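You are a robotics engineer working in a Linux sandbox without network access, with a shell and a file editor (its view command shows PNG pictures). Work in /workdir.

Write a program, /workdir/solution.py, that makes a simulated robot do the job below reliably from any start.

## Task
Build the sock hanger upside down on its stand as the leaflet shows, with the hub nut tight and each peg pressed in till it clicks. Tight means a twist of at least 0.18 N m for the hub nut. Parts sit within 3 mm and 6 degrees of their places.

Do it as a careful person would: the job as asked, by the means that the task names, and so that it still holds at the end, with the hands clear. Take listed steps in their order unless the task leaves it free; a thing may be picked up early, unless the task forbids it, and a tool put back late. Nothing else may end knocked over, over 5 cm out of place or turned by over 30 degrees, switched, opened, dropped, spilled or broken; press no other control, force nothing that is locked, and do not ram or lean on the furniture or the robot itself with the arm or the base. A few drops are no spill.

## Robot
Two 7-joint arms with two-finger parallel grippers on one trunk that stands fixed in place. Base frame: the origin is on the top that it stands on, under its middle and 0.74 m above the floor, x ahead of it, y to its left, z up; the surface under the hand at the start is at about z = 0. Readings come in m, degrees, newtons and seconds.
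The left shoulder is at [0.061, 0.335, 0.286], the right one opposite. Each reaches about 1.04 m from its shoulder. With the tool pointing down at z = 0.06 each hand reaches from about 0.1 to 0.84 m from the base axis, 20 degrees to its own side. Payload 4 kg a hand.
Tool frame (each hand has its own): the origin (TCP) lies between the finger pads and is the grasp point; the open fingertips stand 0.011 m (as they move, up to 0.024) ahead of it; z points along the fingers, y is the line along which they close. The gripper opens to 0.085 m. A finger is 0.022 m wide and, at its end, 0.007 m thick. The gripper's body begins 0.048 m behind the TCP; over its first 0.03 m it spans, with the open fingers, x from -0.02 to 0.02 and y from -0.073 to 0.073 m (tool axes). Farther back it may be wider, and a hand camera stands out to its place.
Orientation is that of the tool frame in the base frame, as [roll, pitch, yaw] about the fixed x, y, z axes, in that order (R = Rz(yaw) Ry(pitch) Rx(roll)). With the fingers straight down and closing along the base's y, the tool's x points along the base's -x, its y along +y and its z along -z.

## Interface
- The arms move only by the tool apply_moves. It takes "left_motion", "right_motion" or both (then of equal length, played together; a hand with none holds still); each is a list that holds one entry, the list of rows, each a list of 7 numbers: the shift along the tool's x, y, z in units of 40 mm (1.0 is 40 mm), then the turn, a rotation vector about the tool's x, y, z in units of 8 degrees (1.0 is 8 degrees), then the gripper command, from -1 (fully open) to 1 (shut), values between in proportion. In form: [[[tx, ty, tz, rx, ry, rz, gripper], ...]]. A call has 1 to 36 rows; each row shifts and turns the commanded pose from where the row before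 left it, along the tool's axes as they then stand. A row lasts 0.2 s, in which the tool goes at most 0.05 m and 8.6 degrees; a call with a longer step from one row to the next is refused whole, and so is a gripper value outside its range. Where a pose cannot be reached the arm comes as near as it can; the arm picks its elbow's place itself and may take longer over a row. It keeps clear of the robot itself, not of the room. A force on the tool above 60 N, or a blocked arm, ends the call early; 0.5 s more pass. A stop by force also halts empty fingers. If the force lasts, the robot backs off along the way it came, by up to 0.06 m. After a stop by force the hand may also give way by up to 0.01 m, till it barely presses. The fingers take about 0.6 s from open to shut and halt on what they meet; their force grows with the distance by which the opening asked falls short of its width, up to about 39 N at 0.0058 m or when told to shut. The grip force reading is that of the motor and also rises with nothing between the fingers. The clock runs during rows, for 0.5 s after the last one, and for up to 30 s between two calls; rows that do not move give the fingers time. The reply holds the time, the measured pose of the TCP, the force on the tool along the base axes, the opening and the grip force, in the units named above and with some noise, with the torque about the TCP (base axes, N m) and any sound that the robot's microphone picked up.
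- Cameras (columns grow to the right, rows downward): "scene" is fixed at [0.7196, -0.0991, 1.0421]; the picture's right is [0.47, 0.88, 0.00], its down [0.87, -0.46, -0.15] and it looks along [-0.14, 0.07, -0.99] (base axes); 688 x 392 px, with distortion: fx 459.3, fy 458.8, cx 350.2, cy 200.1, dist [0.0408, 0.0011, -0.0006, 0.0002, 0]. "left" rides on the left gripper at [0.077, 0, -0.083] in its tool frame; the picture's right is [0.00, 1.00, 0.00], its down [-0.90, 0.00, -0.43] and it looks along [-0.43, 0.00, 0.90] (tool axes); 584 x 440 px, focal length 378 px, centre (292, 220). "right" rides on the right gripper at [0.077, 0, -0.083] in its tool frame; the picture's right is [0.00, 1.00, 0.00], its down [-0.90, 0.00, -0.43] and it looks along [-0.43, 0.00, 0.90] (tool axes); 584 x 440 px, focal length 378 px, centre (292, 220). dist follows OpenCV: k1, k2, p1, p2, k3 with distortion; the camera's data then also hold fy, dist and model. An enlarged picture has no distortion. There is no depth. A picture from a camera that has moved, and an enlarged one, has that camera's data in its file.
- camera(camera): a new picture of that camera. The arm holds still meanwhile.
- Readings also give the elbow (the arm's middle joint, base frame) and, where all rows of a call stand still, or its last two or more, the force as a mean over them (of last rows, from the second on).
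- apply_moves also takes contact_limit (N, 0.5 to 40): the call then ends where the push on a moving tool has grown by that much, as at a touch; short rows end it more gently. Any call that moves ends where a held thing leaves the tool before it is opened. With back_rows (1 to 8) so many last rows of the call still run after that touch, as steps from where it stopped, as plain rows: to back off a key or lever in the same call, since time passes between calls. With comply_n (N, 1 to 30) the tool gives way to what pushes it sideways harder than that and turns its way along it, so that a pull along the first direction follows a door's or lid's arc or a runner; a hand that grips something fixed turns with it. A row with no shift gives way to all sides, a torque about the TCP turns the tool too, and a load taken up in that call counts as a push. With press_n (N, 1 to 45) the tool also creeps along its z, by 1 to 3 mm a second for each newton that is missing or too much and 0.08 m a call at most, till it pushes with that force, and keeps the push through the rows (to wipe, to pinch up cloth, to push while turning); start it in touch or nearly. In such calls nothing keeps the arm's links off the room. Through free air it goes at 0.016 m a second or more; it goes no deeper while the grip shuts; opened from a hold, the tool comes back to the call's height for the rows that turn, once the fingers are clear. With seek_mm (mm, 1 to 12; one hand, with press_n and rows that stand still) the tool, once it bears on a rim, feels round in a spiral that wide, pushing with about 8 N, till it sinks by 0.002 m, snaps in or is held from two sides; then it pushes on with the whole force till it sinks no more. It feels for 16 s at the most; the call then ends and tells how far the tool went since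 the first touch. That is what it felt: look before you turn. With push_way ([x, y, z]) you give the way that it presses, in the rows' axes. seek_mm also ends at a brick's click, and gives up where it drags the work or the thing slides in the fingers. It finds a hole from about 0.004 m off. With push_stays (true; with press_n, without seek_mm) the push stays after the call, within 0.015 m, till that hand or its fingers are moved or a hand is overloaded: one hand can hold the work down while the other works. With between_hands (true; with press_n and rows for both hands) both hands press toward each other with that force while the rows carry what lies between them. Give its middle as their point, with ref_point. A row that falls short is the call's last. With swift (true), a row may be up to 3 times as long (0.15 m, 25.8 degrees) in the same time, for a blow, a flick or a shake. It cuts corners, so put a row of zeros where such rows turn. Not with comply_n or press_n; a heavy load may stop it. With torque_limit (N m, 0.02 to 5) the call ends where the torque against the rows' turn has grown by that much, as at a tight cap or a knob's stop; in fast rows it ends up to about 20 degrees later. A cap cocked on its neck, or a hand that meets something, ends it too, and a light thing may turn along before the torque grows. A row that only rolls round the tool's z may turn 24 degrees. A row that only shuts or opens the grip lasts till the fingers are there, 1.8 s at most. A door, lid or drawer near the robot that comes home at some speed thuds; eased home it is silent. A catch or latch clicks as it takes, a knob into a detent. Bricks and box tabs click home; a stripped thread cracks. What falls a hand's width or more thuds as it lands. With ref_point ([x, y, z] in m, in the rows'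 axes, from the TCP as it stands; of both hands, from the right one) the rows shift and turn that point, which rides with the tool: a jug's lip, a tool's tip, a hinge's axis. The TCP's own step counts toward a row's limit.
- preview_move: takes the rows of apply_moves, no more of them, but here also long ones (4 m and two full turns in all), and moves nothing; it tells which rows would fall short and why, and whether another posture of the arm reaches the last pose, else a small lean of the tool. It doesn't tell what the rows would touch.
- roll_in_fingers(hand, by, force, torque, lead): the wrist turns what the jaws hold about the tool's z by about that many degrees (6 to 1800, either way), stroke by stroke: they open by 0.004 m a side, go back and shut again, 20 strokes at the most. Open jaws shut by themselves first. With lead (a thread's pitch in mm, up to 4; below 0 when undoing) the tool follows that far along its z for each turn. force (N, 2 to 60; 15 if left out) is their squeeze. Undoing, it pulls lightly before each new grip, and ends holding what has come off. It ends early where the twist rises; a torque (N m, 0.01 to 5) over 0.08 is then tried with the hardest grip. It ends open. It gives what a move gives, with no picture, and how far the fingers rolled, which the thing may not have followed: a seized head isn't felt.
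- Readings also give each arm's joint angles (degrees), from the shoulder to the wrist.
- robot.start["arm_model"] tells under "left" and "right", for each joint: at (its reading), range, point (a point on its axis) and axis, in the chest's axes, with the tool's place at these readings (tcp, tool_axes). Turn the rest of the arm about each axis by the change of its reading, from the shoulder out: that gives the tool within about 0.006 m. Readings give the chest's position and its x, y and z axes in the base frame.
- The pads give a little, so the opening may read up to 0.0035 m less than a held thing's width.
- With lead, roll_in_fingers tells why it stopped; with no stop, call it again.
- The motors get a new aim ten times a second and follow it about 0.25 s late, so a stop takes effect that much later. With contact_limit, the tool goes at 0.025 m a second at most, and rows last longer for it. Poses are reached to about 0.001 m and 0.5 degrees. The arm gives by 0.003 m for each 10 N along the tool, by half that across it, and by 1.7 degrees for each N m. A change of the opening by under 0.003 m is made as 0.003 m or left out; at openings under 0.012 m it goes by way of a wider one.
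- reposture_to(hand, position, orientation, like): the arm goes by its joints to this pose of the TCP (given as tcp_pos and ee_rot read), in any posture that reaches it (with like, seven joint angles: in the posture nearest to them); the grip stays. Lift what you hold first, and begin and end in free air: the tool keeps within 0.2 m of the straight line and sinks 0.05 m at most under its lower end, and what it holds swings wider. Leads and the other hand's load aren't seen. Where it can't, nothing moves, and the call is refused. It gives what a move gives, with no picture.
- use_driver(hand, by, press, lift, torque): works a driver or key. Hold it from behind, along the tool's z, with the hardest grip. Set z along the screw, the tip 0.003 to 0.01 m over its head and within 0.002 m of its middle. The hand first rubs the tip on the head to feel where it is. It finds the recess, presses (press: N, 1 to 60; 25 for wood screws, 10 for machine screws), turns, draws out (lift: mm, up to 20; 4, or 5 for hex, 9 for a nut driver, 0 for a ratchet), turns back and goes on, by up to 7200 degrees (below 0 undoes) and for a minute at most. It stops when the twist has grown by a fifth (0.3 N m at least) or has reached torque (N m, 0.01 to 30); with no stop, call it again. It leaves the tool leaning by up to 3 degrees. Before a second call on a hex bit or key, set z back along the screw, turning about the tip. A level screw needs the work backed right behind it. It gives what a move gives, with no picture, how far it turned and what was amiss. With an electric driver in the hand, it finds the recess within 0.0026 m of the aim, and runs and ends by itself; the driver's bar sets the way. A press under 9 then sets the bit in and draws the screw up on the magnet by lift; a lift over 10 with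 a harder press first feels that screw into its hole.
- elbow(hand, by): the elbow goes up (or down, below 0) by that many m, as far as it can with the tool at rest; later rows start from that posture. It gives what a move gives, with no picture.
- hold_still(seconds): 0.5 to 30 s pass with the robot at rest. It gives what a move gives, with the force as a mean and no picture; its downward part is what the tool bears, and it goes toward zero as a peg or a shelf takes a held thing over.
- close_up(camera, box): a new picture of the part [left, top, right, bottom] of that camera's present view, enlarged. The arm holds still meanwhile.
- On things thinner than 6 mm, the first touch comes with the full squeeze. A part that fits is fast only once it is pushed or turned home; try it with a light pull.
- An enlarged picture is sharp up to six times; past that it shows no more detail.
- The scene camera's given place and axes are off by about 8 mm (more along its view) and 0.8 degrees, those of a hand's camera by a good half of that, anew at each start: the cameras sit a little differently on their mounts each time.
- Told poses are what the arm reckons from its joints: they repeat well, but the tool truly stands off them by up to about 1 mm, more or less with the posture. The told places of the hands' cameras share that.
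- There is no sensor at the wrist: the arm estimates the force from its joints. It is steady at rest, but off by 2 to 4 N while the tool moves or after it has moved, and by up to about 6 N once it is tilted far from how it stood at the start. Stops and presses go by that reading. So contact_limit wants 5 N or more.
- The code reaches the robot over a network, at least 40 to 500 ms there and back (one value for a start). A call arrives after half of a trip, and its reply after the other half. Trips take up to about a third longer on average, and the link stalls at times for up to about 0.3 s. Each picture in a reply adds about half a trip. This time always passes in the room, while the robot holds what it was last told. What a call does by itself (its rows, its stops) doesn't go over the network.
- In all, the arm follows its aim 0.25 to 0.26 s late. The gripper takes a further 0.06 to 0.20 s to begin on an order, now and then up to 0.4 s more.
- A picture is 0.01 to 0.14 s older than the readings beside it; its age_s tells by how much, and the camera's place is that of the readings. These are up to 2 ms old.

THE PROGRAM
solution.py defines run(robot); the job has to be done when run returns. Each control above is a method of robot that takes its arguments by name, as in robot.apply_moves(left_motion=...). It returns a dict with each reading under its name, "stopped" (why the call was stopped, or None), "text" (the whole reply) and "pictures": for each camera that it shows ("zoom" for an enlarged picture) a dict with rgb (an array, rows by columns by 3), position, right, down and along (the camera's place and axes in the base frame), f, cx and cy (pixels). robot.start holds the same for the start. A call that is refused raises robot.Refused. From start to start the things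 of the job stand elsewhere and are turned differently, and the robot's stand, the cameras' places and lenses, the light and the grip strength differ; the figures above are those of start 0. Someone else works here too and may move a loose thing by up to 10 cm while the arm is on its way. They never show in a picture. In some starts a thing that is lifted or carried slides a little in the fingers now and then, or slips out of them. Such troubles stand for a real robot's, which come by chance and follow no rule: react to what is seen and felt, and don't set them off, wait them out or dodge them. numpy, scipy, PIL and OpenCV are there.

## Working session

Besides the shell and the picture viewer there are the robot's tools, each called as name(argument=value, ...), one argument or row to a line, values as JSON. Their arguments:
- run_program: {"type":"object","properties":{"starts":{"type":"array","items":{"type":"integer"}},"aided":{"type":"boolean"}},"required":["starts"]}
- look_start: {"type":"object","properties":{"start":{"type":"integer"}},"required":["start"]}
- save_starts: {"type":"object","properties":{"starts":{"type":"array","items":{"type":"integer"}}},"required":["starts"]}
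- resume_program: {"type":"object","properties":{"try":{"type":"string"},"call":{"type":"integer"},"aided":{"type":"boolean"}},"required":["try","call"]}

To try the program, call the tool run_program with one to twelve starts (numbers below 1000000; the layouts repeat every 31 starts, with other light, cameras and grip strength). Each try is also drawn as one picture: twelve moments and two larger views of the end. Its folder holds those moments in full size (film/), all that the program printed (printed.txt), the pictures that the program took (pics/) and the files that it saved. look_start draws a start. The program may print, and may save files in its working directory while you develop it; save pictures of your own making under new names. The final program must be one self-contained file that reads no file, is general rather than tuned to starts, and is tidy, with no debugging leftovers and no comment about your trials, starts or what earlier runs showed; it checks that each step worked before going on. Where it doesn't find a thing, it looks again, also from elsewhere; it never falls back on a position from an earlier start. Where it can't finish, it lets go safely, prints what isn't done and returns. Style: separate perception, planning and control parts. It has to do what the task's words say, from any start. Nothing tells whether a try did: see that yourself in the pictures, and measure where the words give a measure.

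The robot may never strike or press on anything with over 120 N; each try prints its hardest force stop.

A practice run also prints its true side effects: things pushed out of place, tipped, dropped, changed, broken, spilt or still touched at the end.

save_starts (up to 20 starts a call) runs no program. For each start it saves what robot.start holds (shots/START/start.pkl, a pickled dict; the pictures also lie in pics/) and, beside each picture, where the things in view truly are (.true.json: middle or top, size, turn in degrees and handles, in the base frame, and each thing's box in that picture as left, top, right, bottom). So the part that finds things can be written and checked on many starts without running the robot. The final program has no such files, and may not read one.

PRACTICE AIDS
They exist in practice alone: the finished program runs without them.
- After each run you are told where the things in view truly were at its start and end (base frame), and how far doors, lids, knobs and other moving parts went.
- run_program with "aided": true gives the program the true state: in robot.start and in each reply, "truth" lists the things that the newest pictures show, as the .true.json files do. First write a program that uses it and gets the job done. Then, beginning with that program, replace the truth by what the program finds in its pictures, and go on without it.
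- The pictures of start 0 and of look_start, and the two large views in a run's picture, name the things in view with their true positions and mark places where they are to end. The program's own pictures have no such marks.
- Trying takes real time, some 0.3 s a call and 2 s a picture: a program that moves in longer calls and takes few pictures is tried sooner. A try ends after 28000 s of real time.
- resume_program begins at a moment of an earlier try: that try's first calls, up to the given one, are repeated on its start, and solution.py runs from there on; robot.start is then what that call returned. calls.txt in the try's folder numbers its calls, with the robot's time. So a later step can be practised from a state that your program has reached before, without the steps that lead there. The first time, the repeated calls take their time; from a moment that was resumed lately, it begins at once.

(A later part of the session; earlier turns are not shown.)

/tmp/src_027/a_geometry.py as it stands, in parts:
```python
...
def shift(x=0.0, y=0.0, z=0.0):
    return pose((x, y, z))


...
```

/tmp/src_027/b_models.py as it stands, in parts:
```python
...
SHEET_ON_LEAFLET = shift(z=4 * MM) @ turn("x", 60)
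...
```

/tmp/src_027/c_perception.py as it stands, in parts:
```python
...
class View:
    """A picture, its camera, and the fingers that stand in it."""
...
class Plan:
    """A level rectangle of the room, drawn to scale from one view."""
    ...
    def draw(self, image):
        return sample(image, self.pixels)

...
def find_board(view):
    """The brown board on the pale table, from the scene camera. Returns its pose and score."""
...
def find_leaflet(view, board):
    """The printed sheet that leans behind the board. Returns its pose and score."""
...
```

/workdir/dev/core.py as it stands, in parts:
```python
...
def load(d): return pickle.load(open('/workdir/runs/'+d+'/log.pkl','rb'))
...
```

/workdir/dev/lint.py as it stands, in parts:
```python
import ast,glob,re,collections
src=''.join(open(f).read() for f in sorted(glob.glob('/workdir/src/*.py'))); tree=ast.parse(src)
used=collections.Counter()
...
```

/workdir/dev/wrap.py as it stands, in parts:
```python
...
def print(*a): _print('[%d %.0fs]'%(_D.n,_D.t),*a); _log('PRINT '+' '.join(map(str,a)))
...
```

```bash
cd /workdir; cat src/c_perception.py; ls shots | tr '\n' ' '
```

```text
# =============================================================================
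# Perception
# =============================================================================

class View:
    """A picture, its camera, and the fingers that stand in it."""

    def __init__(self, picture, correction=SAME, opening=None):
        self.tones = picture["rgb"].astype(np.float32)
        axes = np.column_stack([picture[key] for key in ("right", "down", "along")])
        self.told = pose(picture["position"], Rotation.from_matrix(axes).as_matrix())
        self.pose = self.told @ correction
        self.focal = np.array([picture["f"], picture.get("fy", picture["f"])])
        self.centre = np.array([picture["cx"], picture["cy"]]) - 0.5
        self.dist = np.array(picture.get("dist", np.zeros(5)), float)
        self.tool = self.told @ inverse(CAMERA_ON_TOOL)
        self.fingers = [] if opening is None else [gripper(opening).some(FINGERS).at(self.tool)]

    @property
    def eye(self):
        return self.pose[:3, 3]

    def pixels(self, local):
        """Pixels of points given in the camera's axes."""
        x, y = np.moveaxis(local[..., :2] / np.maximum(local[..., 2:], 0.01), -1, 0)
        k1, k2, p1, p2, k3 = self.dist
        r2 = x * x + y * y
        radial = 1 + r2 * (k1 + r2 * (k2 + r2 * k3))
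        return np.stack([x * radial + 2 * p1 * x * y + p2 * (r2 + 2 * x * x),
                         y * radial + p1 * (r2 + 2 * y * y) + 2 * p2 * x * y], axis=-1) * self.focal + self.centre

    def project(self, points):
        return self.pixels(apply(inverse(self.pose), points))

    def contains(self, pixels, margin=0):
        size = np.array(self.tones.shape[1::-1])
        return ((pixels >= margin) & (pixels <= size - 1 - margin)).all(axis=-1)

    def shows(self, points, hidden_by=()):
        points = np.reshape(points, (-1, 3))
        seen = self.contains(self.project(points), 3)
        for solid in self.fingers + list(hidden_by):
            seen &= ~solid.hides(points, self.eye)
        return seen

    def open_area(self, hidden_by):
        """Mask of the picture: 1 where none of the solids stands in the way."""
        mask = np.ones(self.tones.shape[:2], np.float32)
        for solid in self.fingers + list(hidden_by):
            for corners in self.project(solid.corners):
                cv2.fillConvexPoly(mask, cv2.convexHull(np.clip(corners, -1e4, 1e4).astype(np.int32)), 0)
        return mask


def sample(image, pixels):
    """Values of an image at a two-dimensional table of pixels; 0 outside it."""
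    return cv2.remap(image, pixels.astype(np.float32), None, cv2.INTER_LINEAR)


class Plan:
    """A level rectangle of the room, drawn to scale from one view."""

    def __init__(self, view, place, half_length, half_width, step):
        self.place, self.step = place @ shift(-half_length, -half_width), step
        columns, rows = np.meshgrid(np.arange(0, 2 * half_length, step), np.arange(0, 2 * half_width, step))
        self.pixels = view.project(apply(self.place, np.dstack([columns, rows, np.zeros_like(rows)])))

    def draw(self, image):
        return sample(image, self.pixels)

    def pose_at(self, row, column, yaw=0.0):
        return self.place @ shift(column * self.step, row * self.step) @ turn("z", yaw)


# ----- Fitting models to the edges in pictures -----

def find_edges(view, pixels, normals, reach):
    """Offset along each normal of the clearest colour step within reach (px), and its strength."""
    blur = max(0.8, reach / 10)
    half = int(reach + 3 * blur) + 1
    steps = np.arange(-half, half + 1)
    along = normals[:, ::-1] * [1, -1]
    limit = np.array(view.tones.shape[1::-1]) - 1
    profile = np.mean([sample(view.tones, np.clip((pixels + along * side * blur)[:, None]
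                                                  + normals[:, None] * steps[:, None], 0, limit))
                       for side in (-1.5, -0.5, 0.5, 1.5)], axis=0)
    slope = gaussian_filter1d(profile, blur, axis=1, order=1) * blur * 2.5 / (profile.mean(axis=1, keepdims=True) + 30)
    grey = slope.mean(axis=2, keepdims=True)
    strength = np.sqrt(grey[..., 0] ** 2 + 3 * ((slope - grey) ** 2).sum(axis=2))
    inner, offsets = strength[:, 1:-1], steps[1:-1]
    peak = (inner >= strength[:, :-2]) & (inner >= strength[:, 2:]) & (np.abs(offsets) <= reach)
    best = (np.sqrt(inner) * np.exp(-0.5 * (offsets / reach) ** 2) * peak).argmax(axis=1)
    rows = np.arange(len(best))
    before, at, after = (strength[rows, best + k] for k in range(3))
    fine = np.clip(0.5 * (before - after) / np.minimum(before - 2 * at + after, -1e-9), -0.5, 0.5)
    return offsets[best] + fine, at * peak[rows, best]


class Sight:
    """The edges of one shape as they should show in one view, and the picture's edges near them."""

    def __init__(self, view, shape, hidden_by=()):
        self.view, self.shape, self.hidden_by = view, shape, hidden_by

    def lay_out(self, local):
        """Takes the shape's pose in the camera's axes; returns the pixels of its edges."""
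        points, ways = self.shape.visible_edges(inverse(local)[:3, 3])
        seen = self.view.shows(apply(self.view.pose @ local, points), self.hidden_by)
        self.points = points[seen]
        pixels = self.view.pixels(apply(local, self.points))
        ahead = self.view.pixels(apply(local, self.points + ways[seen] * 0.1 * MM))
        self.normals = unit(ahead - pixels)[:, ::-1] * [1, -1]
        return pixels

    def match(self, local, reach):
        pixels = self.lay_out(local)
        self.found, self.strength, self.slack = pixels, np.zeros(0), np.zeros(0)
        if len(pixels):
            reach = float(np.clip(reach * self.view.focal[0] / max(local[2, 3], 0.05), 2.0, 80.0))
            offsets, self.strength = find_edges(self.view, pixels, self.normals, reach)
            self.found, self.slack = pixels + self.normals * offsets[:, None], np.full(len(pixels), reach / 4)

    def misses(self, local):
        return ((self.view.pixels(apply(local, self.points)) - self.found) * self.normals).sum(axis=1)


def edge_count(view, shape, place, hidden_by=()):
    return len(Sight(view, shape, hidden_by).lay_out(inverse(view.pose) @ place))


def fit_edges(sights, locals_of, spread, reaches):
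    """Finds the parameters, about 0 within spread, that bring the shapes onto their edges.

    locals_of gives each shape's pose in its camera's axes; reaches (mm) narrow the search step
    by step. Returns the parameters and the share of the expected edges that were found.
    """
    spread = np.asarray(spread, float)
    x = np.zeros(len(spread))

    def misses(values):
        return np.concatenate([sight.misses(local) for sight, local in zip(sights, locals_of(values))])

    for reach in reaches:
        for sight, local in zip(sights, locals_of(x)):
            sight.match(local, reach * MM)
        strength = np.concatenate([sight.strength for sight in sights])
        slack = np.concatenate([sight.slack for sight in sights])
        if len(strength) < 25:
            return x, 0.0
        base = misses(x)
        slopes = np.column_stack([(misses(x + way * spread * 1e-3) - base) / 1e-3 for way in np.eye(len(x))])
        trust, step = np.minimum(strength / 0.25, 1) ** 2 / (4 * slack) ** 2, np.zeros(len(x))
        for leniency in (4, 2, 1.4, 1, 1, 1):
            weights = trust / (1 + ((base + slopes @ step) / (slack * leniency)) ** 2) ** 2
            step = -np.linalg.solve(slopes.T @ (slopes * weights[:, None]) + np.eye(len(x)),
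                                    slopes.T @ (weights * base) + x / spread)
        x = x + step * spread
    return x, float(((np.abs(misses(x)) < 2 * slack) * np.minimum(strength / 0.15, 1)).mean())


FAR, NEAR, FINE = (20, 14, 10, 7, 5, 4, 3), (6, 4.5, 3, 2, 1.5, 1, 0.7, 0.5), (3, 2, 1.5, 1, 0.7, 0.5, 0.5)


def fit_pose(views, shape, guess, spread, reaches=FINE, hidden_by=(), axes=None):
    """Fits a pose near guess. spread holds three shifts (mm) and three turns, along the given
    axes or else the shape's own. Returns the pose and its score."""
    about = guess if axes is None else pose(guess[:3, 3], axes[:3, :3])
    rest = inverse(about) @ guess
    lefts = [inverse(view.pose) @ about for view in views]
    x, score = fit_edges([Sight(view, shape, hidden_by) for view in views],
                         lambda values: [left @ twist(values) @ rest for left in lefts],
                         np.maximum(spread, 1e-3) * [MM, MM, MM, 1, 1, 1], reaches)
    return about @ twist(x) @ rest, score


def search_pose(view, shape, guess, half_range, step, yaws=(0,), hidden_by=()):
    """Of the level shifts and turns of guess, the one whose edges the picture supports best."""
    local = inverse(view.pose) @ guess
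    sight = Sight(view, shape, hidden_by)
    if not len(sight.lay_out(local)):
        return guess
    blur = max(1.0, 0.6 * step * view.focal[0] / local[2, 3])
    smooth = cv2.GaussianBlur(np.log(view.tones + 20), (0, 0), blur)
    slope_x, slope_y = (cv2.Sobel(smooth, cv2.CV_32F, *order, scale=blur / 3.2) for order in ((1, 0), (0, 1)))
    offsets = np.arange(-half_range, half_range + step / 2, step)
    shifts = np.array(list(itertools.product(offsets, offsets, [0.0])))
    best, best_support = guess, -1.0
    for yaw in yaws:
        pixels = view.project(apply(guess @ turn("z", yaw), sight.points) + shifts[:, None])
        across = sample(slope_x, pixels) * sight.normals[:, :1] + sample(slope_y, pixels) * sight.normals[:, 1:]
        support = np.sqrt(np.minimum(np.linalg.norm(across, axis=2), 0.6)).mean(axis=1)
        if support.max() > best_support:
            best, best_support = pose(shifts[support.argmax()]) @ guess @ turn("z", yaw), support.max()
    return best


# ----- The board, the leaflet and the cameras' true places -----

def bar_kernel(length, width, border, yaw, step):
    """Filter for a turned rectangle: the means over it and over a border round it."""
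    half = int(np.hypot(length / 2 + border, width / 2 + border) / step) + 1
    y, x = np.mgrid[-half:half + 1, -half:half + 1] * step
    cos, sin = heading(yaw)[:2]
    outside = np.maximum(np.abs(x * cos + y * sin) - length / 2, np.abs(y * cos - x * sin) - width / 2)
    inner = ramp(outside, step / 2, -step / 2)
    outer = ramp(outside, border + step / 2, border - step / 2) - inner
    return (inner / inner.sum()).astype(np.float32), (outer / outer.sum()).astype(np.float32)


def find_board(view):
    """The brown board on the pale table, from the scene camera. Returns its pose and score."""
    plan = Plan(view, shift(0.5, 0, BOARD_TOP), 0.7, 0.8, 8 * MM)
    warmth = plan.draw(np.log((view.tones[..., 0] + 8) / (view.tones[..., 1] + 8)).clip(-0.1, 0.4))
    best, best_support = None, -1.0
    for yaw in range(0, 180, 3):
        inner, outer = bar_kernel(0.70, 0.33, 0.03, yaw, plan.step)
        support = cv2.filter2D(warmth, -1, inner - outer, borderType=cv2.BORDER_CONSTANT)
        if support.max() > best_support:
            best, best_support = plan.pose_at(*np.unravel_index(support.argmax(), support.shape), yaw), support.max()
    return max((fit_pose([view], BOARD, best @ shift(z=-BOARD_TOP) @ turn("z", flip), (15, 15, 12, 0.7, 0.7, 3), FAR)
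                for flip in (0, 180)), key=lambda fit: fit[1])


def find_leaflet(view, board):
    """The printed sheet that leans behind the board. Returns its pose and score."""
    light = np.log(view.tones.mean(axis=2) + 20)
    paper = cv2.morphologyEx(light, cv2.MORPH_CLOSE, np.ones((9, 9), np.uint8))
    ink = ramp(paper - light, 0.04, 0.5) * ramp(paper - np.percentile(light, 80), -0.9, -0.5)
    ink = (ink * view.open_area([BOARD.solid.at(board)])).astype(np.float32)
    strokes = np.linspace(PRINTED_STROKES[:, :2], PRINTED_STROKES[:, 2:], 14).reshape(-1, 2)
    strokes = apply(SHEET_ON_LEAFLET, np.column_stack([strokes, np.zeros(len(strokes))]))

    def best_of(places, blur):
        evidence = cv2.GaussianBlur(ink, (0, 0), blur) - cv2.GaussianBlur(ink, (0, 0), 4 * blur)
        support = sample(evidence, view.project([apply(place, strokes) for place in places])).mean(axis=1)
        return places[support.argmax()], float(support.max())

    rough, _ = best_of([board @ turn("z", side) @ flat_pose((x, y, 0), yaw) for side in (0, 180)
                        for yaw in range(-15, 16, 3) for x in np.arange(-0.25, 0.25, 0.012)
                        for y in np.arange(0.165, 0.32, 0.012)], 2.0)
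    steps = np.arange(-0.012, 0.013, 0.003)
    return best_of([rough @ flat_pose((x, y, 0), yaw) for x in steps for y in steps for yaw in range(-3, 4)], 1.0)


def rough_calibration(views, board):
    """The camera's sideways shift on its mount and the board's pose, from where the hub shows in each view."""
    hub = board @ HUB_ON_BOARD
    seen = [view.project(search_pose(view, HUB, hub, 40 * MM, 2 * MM)[:3, 3]) for view in views]

    def misses(x):
        cameras, middle = [view.told @ shift(*x[:2]) for view in views], hub[:3, 3] + (*x[2:], 0)
        return np.ravel(views[0].pixels(np.array([apply(inverse(camera), middle) for camera in cameras])) - seen)

    x = least_squares(misses, np.zeros(4), x_scale=MM, loss="cauchy", f_scale=6.0).x
    return shift(*x[:2]), shift(*x[2:]) @ board


def calibrate(views, board):
    """Fits a hand camera's place on its mount to several views of the stand.

    Returns the camera's correction, the poses of board and hub, and the score.
    """
    mount, board = rough_calibration(views, board)
    sights = [Sight(view, shape) for view in views for shape in (BOARD, HUB)]
    lefts = [inverse(view.told) for view in views]

    def unpack(x):
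        placed = board @ flat_pose(x[6:9], x[9])
        return mount @ twist(x[:6]), placed, placed @ HUB_ON_BOARD @ flat_pose((x[10], x[11], 0), x[12])

    def locals_of(x):
        correction, *placed = unpack(x)
        return [inverse(correction) @ left @ place for left in lefts for place in placed]

    spread = [5 * MM] * 3 + [0.6] * 3 + [6 * MM, 6 * MM, 3 * MM, 1.0] + [0.5 * MM, 0.5 * MM, 2.0]
    x, score = fit_edges(sights, locals_of, spread, (16, 12, 9, 6, 4, 3, 2, 1.5, 1, 0.7))
    return (*unpack(x), score)


# ----- Loose parts -----

def colour_maps(tones, on_board):
    """For each kind of part, how much each pixel has its colour, from 0 to 1.

    The lit wood of the board serves to take out the colour cast of light and camera.
    """
    chroma, brightness = -np.diff(np.log(tones + 6), axis=2), tones.max(axis=2)
    wood = chroma[on_board & (brightness > 100)]
    if len(wood) > 500:
        chroma = chroma - np.median(wood, axis=0) + np.float32((0.35, 0.5))
    warm, sunny, lit = chroma[..., 0], chroma[..., 1], ramp(brightness, 22, 36)
    golden = sunny + 0.14 * ramp(brightness, 190, 250)
    return {ARM: lit * ramp(warm, -0.04, -0.2) * ramp(sunny, 0.55, 0.4),
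            NUT: ramp(brightness, 60, 100) * ramp(np.hypot(warm - 0.12, sunny - 0.17), 0.28, 0.18),
            YELLOW_PEG: lit * ramp(golden - 1.9 * warm, 0.08, 0.22) * ramp(golden, 0.38, 0.5) * ramp(warm, -0.1, 0),
            RED_PEG: lit * ramp(warm - sunny, 0.12, 0.35) * ramp(sunny, 0.6, 0.45)}


def find_bars(patch, footprint, step):
    """Rectangles of the given size in a map of one colour, as (row, column, yaw, support)."""
    length, width = np.divide(footprint, step)
    _, labels, stats, _ = cv2.connectedComponentsWithStats((patch > 0.4).astype(np.uint8))
    patch = patch * ((stats[labels, cv2.CC_STAT_AREA] < 6 * length * width) | (labels == 0))
    yaws = range(0, 180, 6)
    supports = np.array([cv2.filter2D(patch, -1, inner - 0.5 * outer, borderType=cv2.BORDER_CONSTANT)
                         for inner, outer in (bar_kernel(*footprint, 5 * MM, yaw, step) for yaw in yaws)])
    best = supports.max(axis=0)
    peaks = np.argwhere((best > 0.33) & (best >= cv2.dilate(best, np.ones((3, 3)))))
    unclaimed, bars = patch.copy(), []
    for row, column in sorted(peaks, key=lambda peak: -best[tuple(peak)]):
        yaw = yaws[supports[:, row, column].argmax()]
        outline = cv2.boxPoints(((float(column), float(row)), (length + 2, width + 1), yaw)).round().astype(np.int32)
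        inside = cv2.fillConvexPoly(np.zeros(patch.shape, np.uint8), outline, 1) > 0
        if unclaimed[inside].sum() > 0.6 * patch[inside].sum():
            bars.append((row, column, yaw, float(best[row, column])))
            unclaimed[inside] = 0
    return bars


def find_discs(patch, tones, usable, step):
    """White discs of the nut's size, lighter than what lies round them, as (row, column, yaw, support)."""
    half = int(34 * MM / step)
    y, x = np.mgrid[-half:half + 1, -half:half + 1] * step
    radius = np.hypot(x, y) + 1e-9
    disc = (radius < 26 * MM) / np.float32((radius < 26 * MM).sum())
    light = cv2.GaussianBlur(np.log(tones[..., 2] + 20), (0, 0), 0.8)
    slope_x, slope_y = (cv2.Sobel(light, cv2.CV_32F, *order) for order in ((1, 0), (0, 1)))
    weight = cv2.erode(usable, np.ones((5, 5))) / (np.hypot(slope_x, slope_y) + 0.15)
    rims = []
    for yaw in range(0, 360, 45):
        arc = np.exp(-0.5 * ((radius - 29 * MM) / (1.5 * MM)) ** 2)
        arc *= np.abs(wrap(np.degrees(np.arctan2(y, x)) - yaw)) <= 22.5
        cos, sin = heading(yaw)[:2]
        rims.append(-cv2.filter2D((slope_x * cos + slope_y * sin) * weight, -1, arc / arc.sum()))
    support = np.sort(rims, axis=0)[1:5].mean(axis=0) * ramp(cv2.filter2D(patch, -1, disc), 0.4, 0.8)
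    peaks = (support > 0.45) & (support >= cv2.dilate(support, np.ones((half, half))))
    return [(row, column, 0.0, float(support[row, column])) for row, column in np.argwhere(peaks)]


def find_parts(view, board, hidden_by, fitted=(), level=ON_BOARD):
    """Rough places of the loose parts in a view, taken to have their middles on the given level."""
    plan = Plan(view, board @ shift(y=0.04, z=level), 0.52, 0.3, 2 * MM)
    tones = plan.draw(cv2.GaussianBlur(view.tones, (0, 0), max(0.5, 0.6 * MM * view.focal[0] / view.eye[2])))
    usable = plan.draw(view.open_area(hidden_by))
    on_board = plan.draw(view.open_area([Solid([SLAB]).at(board)])) < 0.5
    parts = []
    for kind, colour in colour_maps(tones, on_board & (usable > 0.5)).items():
        patch = colour * usable * plan.draw(view.open_area([part.solid() for part in fitted if part.kind is kind]))
        if kind is NUT:
            hits = find_discs(patch, tones, usable, plan.step)
        else:
            hits = find_bars(patch, kind.footprint, plan.step)
        parts += [Part(kind, plan.pose_at(*place) @ kind.lies[0], support) for *place, support in hits]
    return parts


def free_fall(shape, place, ground):
    """How far a shape could drop from a place; below 0 where it is sunk into the ground."""
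    gap = shape.gap(place, ground)
    if gap < -3 * MM:
        return gap
    for drop in np.arange(3, 20, 3) * MM:
        lowered = shape.gap(shift(z=-drop) @ place, ground)
        if lowered < min(gap, 0) - 1 * MM:
            return drop + lowered
    return 18 * MM


def is_at_rest(part, ground):
    """Whether a part can lie so: not sunk into the ground and, if it lies high, neither afloat nor on edge."""
    fall = free_fall(part.kind.shape, part.pose, ground.near(part.pose[:3, 3], 0.15))
    is_shaky = fall > 9 * MM or part.is_on_edge()
    return fall > (-5 * MM if part.kind in PEG_HOLES else -3 * MM) and not (is_shaky and part.lies_high())


def are_rivals(one, other, eye):
    """Whether two fitted parts cannot both be real: they overlap, or stem from one patch of the picture."""
    in_line = any(a.solid().hides(b.pose[None, :3, 3], eye)[0] for a, b in ((one, other), (other, one)))
    return one.solid().gap(other.solid()) < -5 * MM or (in_line and one.kind is other.kind)


def locate(views, rough, ground, hidden_by=()):
    """Tries the ways in which a roughly placed part may lie, fits the best and sets it on the ground."""
    kind, level, eye = rough.kind, rough.level_frame(), views[0].eye
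    ground = ground.near(level[:3, 3], 0.15)
    # A peg is so slim that its size in the picture tells its height only roughly.
    doubt = 10 * MM if kind in PEG_HOLES else 4 * MM

    def lifted(place, rise):
        return pose((place[:3, 3] - eye) * rise / (place[2, 3] - eye[2])) @ place

    def fit(guess, spread, reaches, axes=None):
        place, score = fit_pose(views, kind.shape, guess, spread, reaches, hidden_by, axes)
        in_sight, in_all = (edge_count(views[0], kind.shape, place, screens) for screens in (hidden_by, ()))
        return place, score * min(in_sight / (0.4 * in_all + 1), 1)

    slides = [slide for slide in sorted(range(-48, 49, 8), key=abs) if abs(slide) * MM < 0.4 * kind.footprint[0]]
    rounds = [[lifted(level @ shift(x=slide * MM), rise * MM) for rise in (0, -11)] for slide in slides]
    rounds.insert(1, [lifted(level, -2 * MM) @ turn(axis, tip) for axis in "xy" for tip in (15, -15)])
    if kind is ARM:
        # An arm may lean on the stand like a ramp.
        rounds[2:2] = [[lifted(level, ON_BOARD + rise - level[2, 3]) @ turn("y", tip * way) @ shift(x=slide * MM)
                        for tip, rise in ((28, 28 * MM), (45, 42 * MM)) for way in (1, -1)] for slide in (0, 8, -8)]
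    best, best_merit = rough.pose, -1.0
    for places in rounds:
        for place, lie in itertools.product(places, kind.lies):
            fitted, score = fit(place @ lie, (4, 4, 4, 8, 8, 6), NEAR, level)
            fall = free_fall(kind.shape, fitted, ground)
            merit = score - 0.7 * ramp(fall, -4 * MM, -12 * MM) - 0.4 * ramp(fall, doubt, doubt + 8 * MM)
            if merit > best_merit:
                best, best_merit = fitted, merit
        if best_merit > (0.9 if kind is ARM else 0.74):
            break
    best, score = fit(best, (3, 3, 3, 6, 6, 6), FINE)
    fall = free_fall(kind.shape, best, ground)
    return Part(kind, lifted(best, -fall) if -6 * MM < fall < doubt + 3 * MM else best, score)


def fit_load(view, tool, load):
    """Where a held part sits in the jaws, allowing for its having slid. Returns the load and its score."""
    shape = load.kind.shape
    enough_edges = 0.75 * edge_count(view, shape, tool @ load.in_hand) + 1
    pads = shift(z=fingertip(load.width) - 6 * MM)
    slides = [(0, 0, 0)] + [(x, z, 0) for x in (0, -4, 4) for z in (0, 5, -5)]
    slides += itertools.product((0, -8, 8), (0, 8, -8), (-12, 12, -26, 26))
    best, best_score = load.in_hand, -1.0
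    for count, (x, z, pitch) in enumerate(slides):
        guess = pads @ shift(x=x * MM, z=z * MM) @ turn("y", pitch) @ inverse(pads) @ load.in_hand
        fitted, score = fit_pose([view], shape, tool @ guess, (3, 0.8, 3, 1, 6, 1), NEAR if count else FINE, axes=tool)
        score *= min(edge_count(view, shape, fitted) / enough_edges, 1)
        if score > best_score + 0.04:
            best, best_score = inverse(tool) @ fitted, score
        if count and best_score > 0.64:
            break
    return Load(load.kind, best, load.width), best_score


def fit_standing_peg(view, kind, seat, hidden_by):
    """A peg that stands in its hole, in which it may have turned and may lean."""
    foot = seat @ shift(z=PEG_COLLAR + PEG_STEM / 2)
    sight, rest = Sight(view, STANDING_PEG, hidden_by), inverse(foot) @ seat
    best = Part(kind, seat, -1.0)
    for count, lean in enumerate(sorted(itertools.product(range(-20, 21, 5), repeat=2), key=np.linalg.norm)):
        leaning = foot @ twist([0, 0, 0, *lean, 0])
        local = inverse(view.pose) @ leaning
        x, score = fit_edges([sight], lambda values: [local @ twist(values) @ rest],
                             [1 * MM, 1 * MM, 2 * MM, 3, 3, 10], NEAR[1:])
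        if score > best.score:
            best = Part(kind, leaning @ twist(x) @ rest, score)
        if count >= 4 and best.score > 0.7:
            break
    return best
0 1 10 11 2 3 4 5 6 7 8 9 
```

```bash
cd /workdir; ls runs | tr '\n' ' '; ls runs/027_start31/pics | head; cat > /tmp/leaf.py <<'E'
import sys,glob,json,re,os
import numpy as np, cv2
src=''.join(open(f).read() for f in sorted(glob.glob('/workdir/src/*.py')))
exec(src)
seen={}
for d in sorted(glob.glob('/workdir/runs/0*_start*')):
    k=int(d.split('start')[1])%31
    p=sorted(glob.glob(d+'/pics/*_scene.png'))
    if len(p)>1: seen[k]=p[1]
tiles=[]
for k in sorted(seen):
    p=seen[k]; j=json.load(open(p[:-4]+'.json'))
    pic={**j,'rgb':cv2.imread(p)[...,::-1]}
    try:
        v=View(pic)
    except Exception as e:
        print(j); raise
    b,s=find_board(v); l,_=find_leaflet(v,b)
    pl=Plan(v,l@SHEET_ON_LEAFLET@shift(0,0.15),0.21,0.15,0.42/300)
    t=pl.draw(v.tones)[::-1].clip(0,255).astype(np.uint8)[...,::-1].copy()
    cv2.putText(t,str(k),(4,20),0,0.7,(0,0,255),2); tiles.append(t)
print(len(tiles))
while len(tiles)%6: tiles.append(np.zeros_like(tiles[0]))
cv2.imwrite('/workdir/pics/leaflets.png',np.vstack([np.hstack(tiles[i:i+6]) for i in range(0,len(tiles),6)]))
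E
python /tmp/leaf.py
```

```text
002_start1 003_start1 004_start0 005_start3 006_start0 006_start4 006_start8 007_start3 008_start3 009_start3 010_start0 010_start1 010_start11 010_start3 010_start5 010_start9 011_start1 011_start11 011_start3 011_start5 012_start0 012_start11 012_start2 012_start4 013_start0 014_start0 015_start1 015_start10 015_start6 015_start7 015_start8 016_start1 017_start1 018_start1 019_start0 019_start1 019_start2 019_start5 019_start6 019_start9 020_start1 021_start1 022_start1 023_start12 023_start13 023_start14 023_start15 024_start14 024_start16 024_start17 024_start18 024_start19 025_start18 025_start20 025_start21 025_start22 025_start23 026_start24 026_start25 026_start26 026_start27 026_start28 026_start29 026_start30 027_start31 027_start53 027_start56 027_start59 027_start60 fake0 fake1 fake11 fake11t fake1t fake3 fake5 fake5t fake6 fake7 fake9 000_left.json
000_left.png
000_right.json
000_right.png
000_scene.json
000_scene.png
004_scene.json
004_scene.png
007_left.json
007_left.png
31
```

View /workdir/pics/leaflets.png

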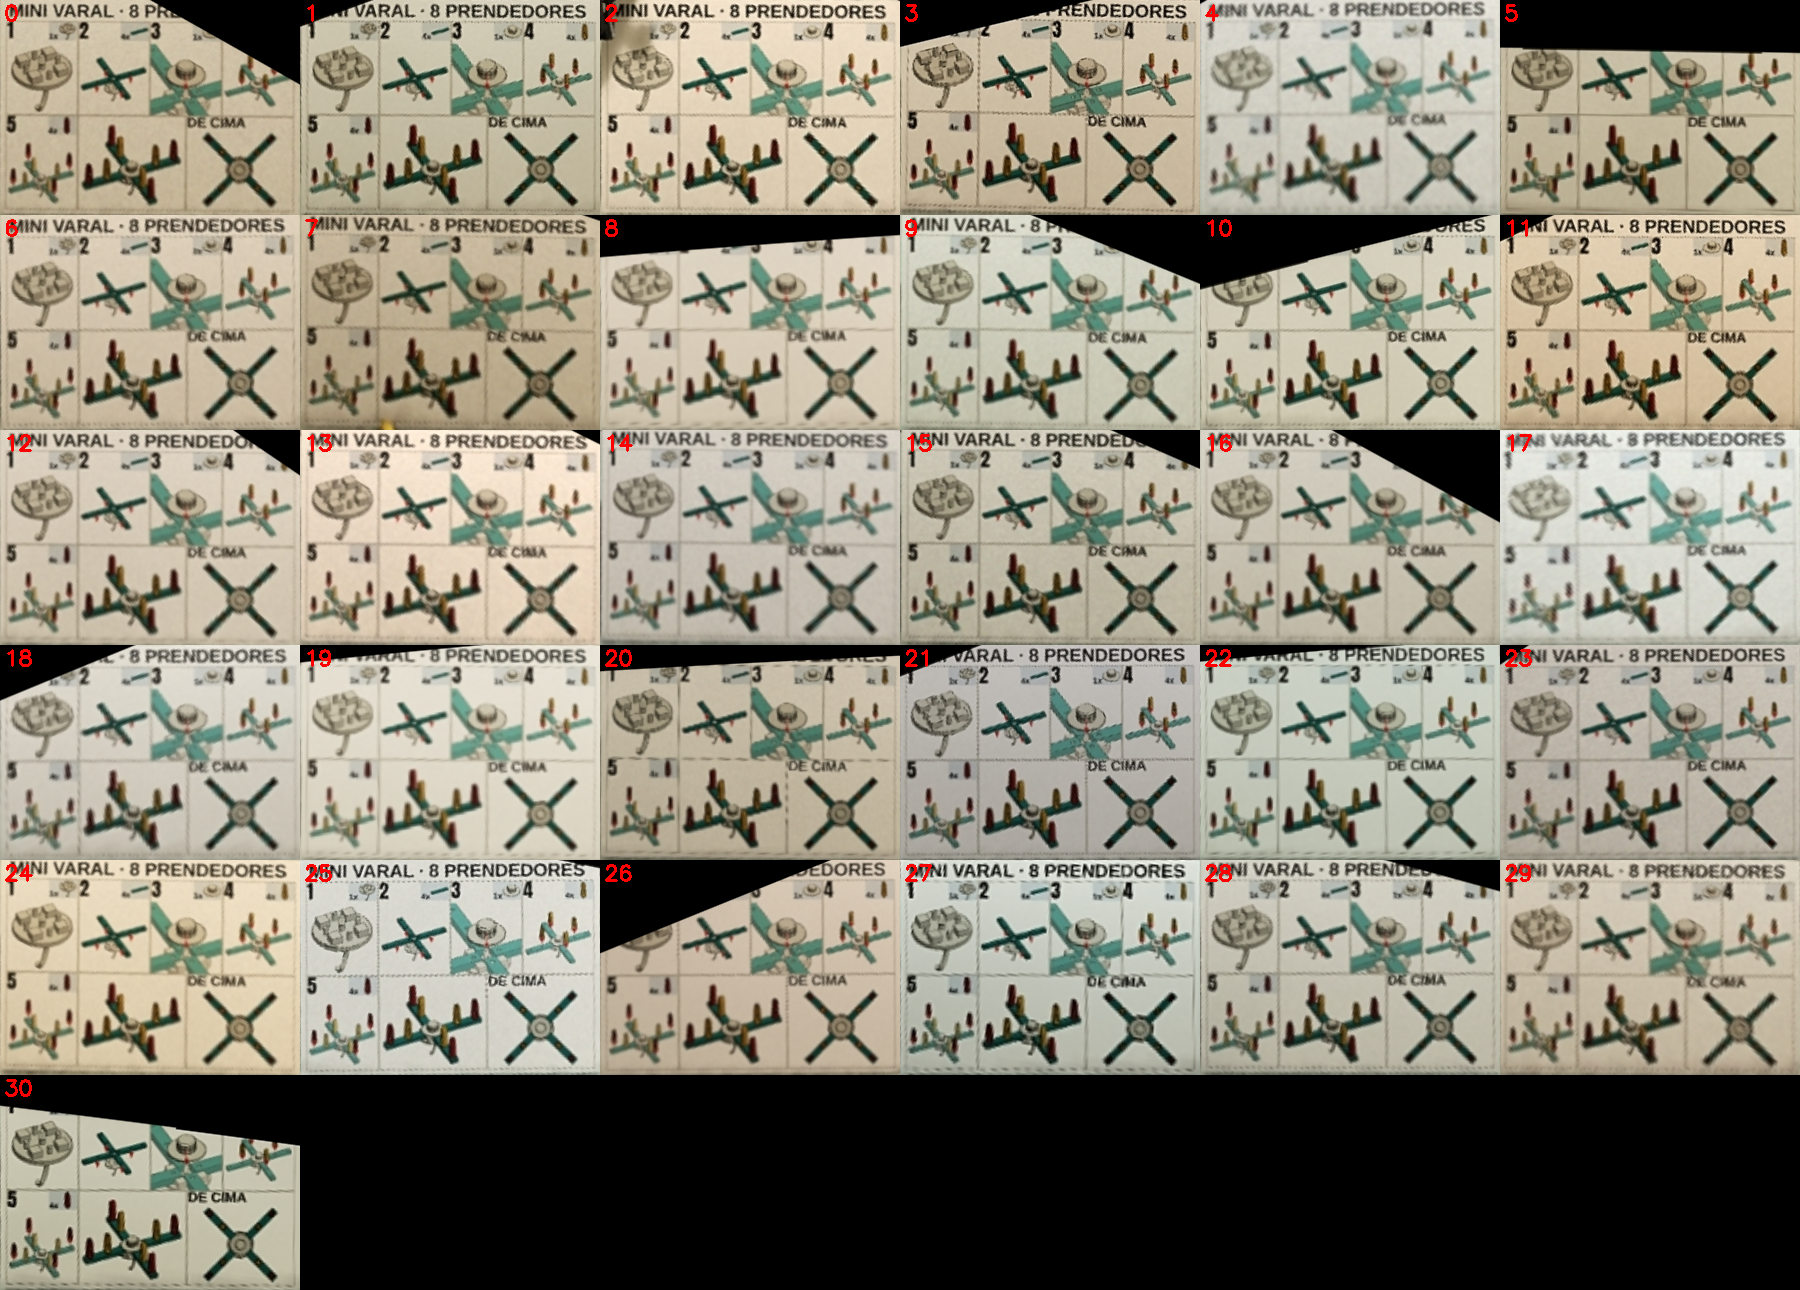

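```bash
cd /workdir; dev/tr 027_start56 20 112 210 | grep -v "fit_pose\|# [LR] mv\|free_fall" | cut -c1-230 | grep -n "inspect\|PRINT\|locate\|choose\|clear_the" | head -60
```

```text
3: 20 34.7 clear_the_stand ()
12: 21 41.6 inspect (left, red<654.5 199.6 19.0 y119.8 t87> s0.86)
16: 24 44.8 locate -> hub nut<718.3 242.6 22.4 y90.0 t8> s0.23
17: 24 44.8 locate -> red<657.2 195.8 19.3 y-60.2 t88> s0.79
18: 24 44.8 inspect -> red<657.2 195.8 19.3 y-60.2 t88> s0.79
24: 24 44.8 inspect (left, red<575.0 245.0 19.1 y167.9 t87> s0.83)
29: 27 55.2 locate -> yellow<574.1 201.7 19.6 y0.6 t88> s0.82
30: 27 55.2 locate -> red<576.1 240.4 19.3 y174.9 t87> s0.89
31: 27 55.2 inspect -> red<576.1 240.4 19.3 y174.9 t87> s0.89
48: 37 74.6 inspect (left, yellow<509.7 98.9 19.2 y-138.1 t87> s0.85)
53: 40 77.9 locate -> yellow<531.7 118.6 25.8 y41.6 t86> s0.46
54: 40 77.9 PRINT Trying again: no loose yellow peg lies where one was expected.
55: 40 77.9 clear_the_stand ()
68: 40 77.9 inspect (left, yellow<574.1 201.7 19.6 y0.6 t88> s0.82)
73: 43 86.4 locate -> yellow<573.6 201.8 19.7 y0.8 t86> s0.76
74: 43 86.4 locate -> yellow<461.5 137.1 85.8 y131.8 t84> s0.69
75: 43 86.4 inspect -> yellow<573.6 201.8 19.7 y0.8 t86> s0.76
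88: 54 112.6 inspect (left, yellow<461.5 137.1 85.8 y131.8 t84> s0.69)
95: 59 119.3 locate -> yellow<413.2 114.8 19.5 y-147.0 t88> s0.82
96: 59 119.3 locate -> yellow<406.7 171.7 19.5 y132.3 t86> s0.75
97: 59 119.3 locate -> yellow<444.5 41.1 85.4 y-140.0 t84> s0.52
98: 59 119.3 locate -> yellow<438.9 131.4 79.7 y-146.3 t81> s0.51
99: 59 119.3 inspect -> yellow<413.2 114.8 19.5 y-147.0 t88> s0.82
107: 60 142.3 inspect (right, yellow<406.7 171.7 19.5 y132.3 t86> s0.75)
114: 65 152.8 locate -> yellow<412.2 114.4 19.0 y-147.3 t87> s0.88
115: 65 152.8 inspect -> yellow<412.2 114.4 19.0 y-147.3 t87> s0.88
121: 66 161.5 inspect (left, yellow<420.5 -32.9 19.1 y-132.0 t87> s0.63)
126: 69 164.8 locate -> arm<392.4 -17.2 19.0 y-77.6 t2> s0.96
127: 69 164.8 locate -> arm<475.0 -68.7 18.1 y100.6 t1> s0.98
128: 69 164.8 locate -> arm<392.4 -17.2 19.0 y-77.6 t2> s0.96
129: 69 164.8 PRINT Trying again: no loose yellow peg lies where one was expected.
130: 69 164.8 clear_the_stand ()
155: 73 183.5 inspect (left, yellow<445.9 192.0 18.6 y137.9 t87> s0.83)
162: 78 191.7 locate -> yellow<506.4 189.2 19.5 y-88.8 t86> s0.76
163: 78 191.7 locate -> yellow<504.2 150.0 90.5 y-88.3 t86> s0.44
164: 78 191.7 locate -> yellow<447.7 116.9 82.0 y-147.9 t90> s0.48
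165: 78 191.7 inspect -> yellow<506.4 189.2 19.5 y-88.8 t86> s0.76
169: 78 191.7 inspect (left, yellow<557.7 79.8 18.6 y137.9 t87> s0.36)
176: 83 211.7 locate -> yellow<506.3 189.3 19.6 y-88.9 t86> s0.79
177: 83 211.7 locate -> yellow<505.0 145.2 83.2 y-89.4 t88> s0.55
178: 83 211.7 locate -> yellow<429.7 108.8 82.3 y-145.9 t84> s0.57
179: 83 211.7 inspect -> yellow<506.3 189.3 19.6 y-88.9 t86> s0.79
194: 85 228.2 inspect (left, yellow<602.1 144.7 19.1 y-138.1 t87> s0.85)
201: 90 236.1 locate -> yellow<506.1 189.1 19.4 y-89.0 t86> s0.80
202: 90 236.1 locate -> yellow<505.8 144.8 83.4 y-90.6 t85> s0.47
203: 90 236.1 locate -> yellow<430.4 106.8 79.4 y-147.7 t89> s0.57
204: 90 236.1 inspect -> yellow<506.1 189.1 19.4 y-89.0 t86> s0.80
208: 91 254.3 inspect (right, yellow<643.9 -8.7 19.1 y137.9 t87> s0.84)
213: 94 258.8 PRINT Trying again: no loose yellow peg lies where one was expected.
214: 94 258.8 clear_the_stand ()
242:101 277.2 inspect (left, yellow<601.8 146.7 19.0 y-138.1 t87> s0.83)
249:106 285.0 locate -> yellow<506.1 189.2 19.7 y-89.0 t86> s0.79
250:106 285.0 locate -> yellow<505.8 145.2 82.3 y-90.8 t85> s0.50
251:106 285.0 locate -> yellow<430.2 109.4 78.5 y-149.5 t88> s0.53
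252:106 285.0 inspect -> yellow<506.1 189.2 19.7 y-89.0 t86> s0.79
```

```bash
cd /workdir/dev; cat rp.py | head -30; python rp.py 027_start56 39 42 58 59 77 93; ls ../runs/027_start56/pics | sed -n 1,60p | grep png | tr '\n' ' '
```

```text
"""helpers to look at a recorded try"""
import core
from core import *
exec(compile(open('/workdir/dev/wrap.py').read(),'wrap','exec'),core.__dict__) if os.environ.get('WRAP') else None
def rdir(d): return glob.glob('/workdir/runs/'+d+'*')[0] if not os.path.isdir('/workdir/runs/'+d) else '/workdir/runs/'+d
def stream(path):
    with open(path,'rb') as f:
        while True:
            try: yield pickle.load(f)
            except EOFError: return
def unpack(r):
    r=dict(r); r['pictures']={c:dict(p,rgb=cv2.imdecode(p['rgb'],-1)) for c,p in r.get('pictures',{}).items()}; return r
def calls(d): return {c[0]:c for c in stream(rdir(d)+'/calls.pkl')}
def states(d): return list(stream(rdir(d)+'/states.pkl'))
def pics(d,ns,out='/workdir/pics/m.png',cols=3,scale=.8):
    C=calls(d); ims=[]
    for n in ns:
        for c,p in unpack(C[n][3])['pictures'].items():
            im=p['rgb'][:,:,::-1].copy(); cv2.putText(im,'%d %s'%(n,c),(4,16),0,.6,(255,0,255),2); ims.append(im)
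    mont(ims,out,cols,scale)
class Done(BaseException): pass
class Replay:
    """feeds the recorded replies back"""
    class Refused(Exception): pass
    def __init__(s,d,until=10**6):
        s.C=calls(d); s.start=unpack(s.C[0][3]); s.n=0; s.until=until
    def __getattr__(s,name):
        def call(**k):
            s.n+=1
            if s.n>s.until or s.n not in s.C: raise Done
000_left.png 000_right.png 000_scene.png 003_scene.png 006_left.png 008_left.png 011_left.png 013_left.png 017_right.png 020_right.png 022_right.png 025_right.png 029_left.png 030_zoom.png 033_left.png 034_zoom.png 037_zoom.png 049_left.png 050_zoom.png 053_left.png 054_zoom.png 057_zoom.png 070_left.png 073_left.png 074_zoom.png 078_right.png 081_right.png 082_zoom.png 086_left.png 087_zoom.png 
```

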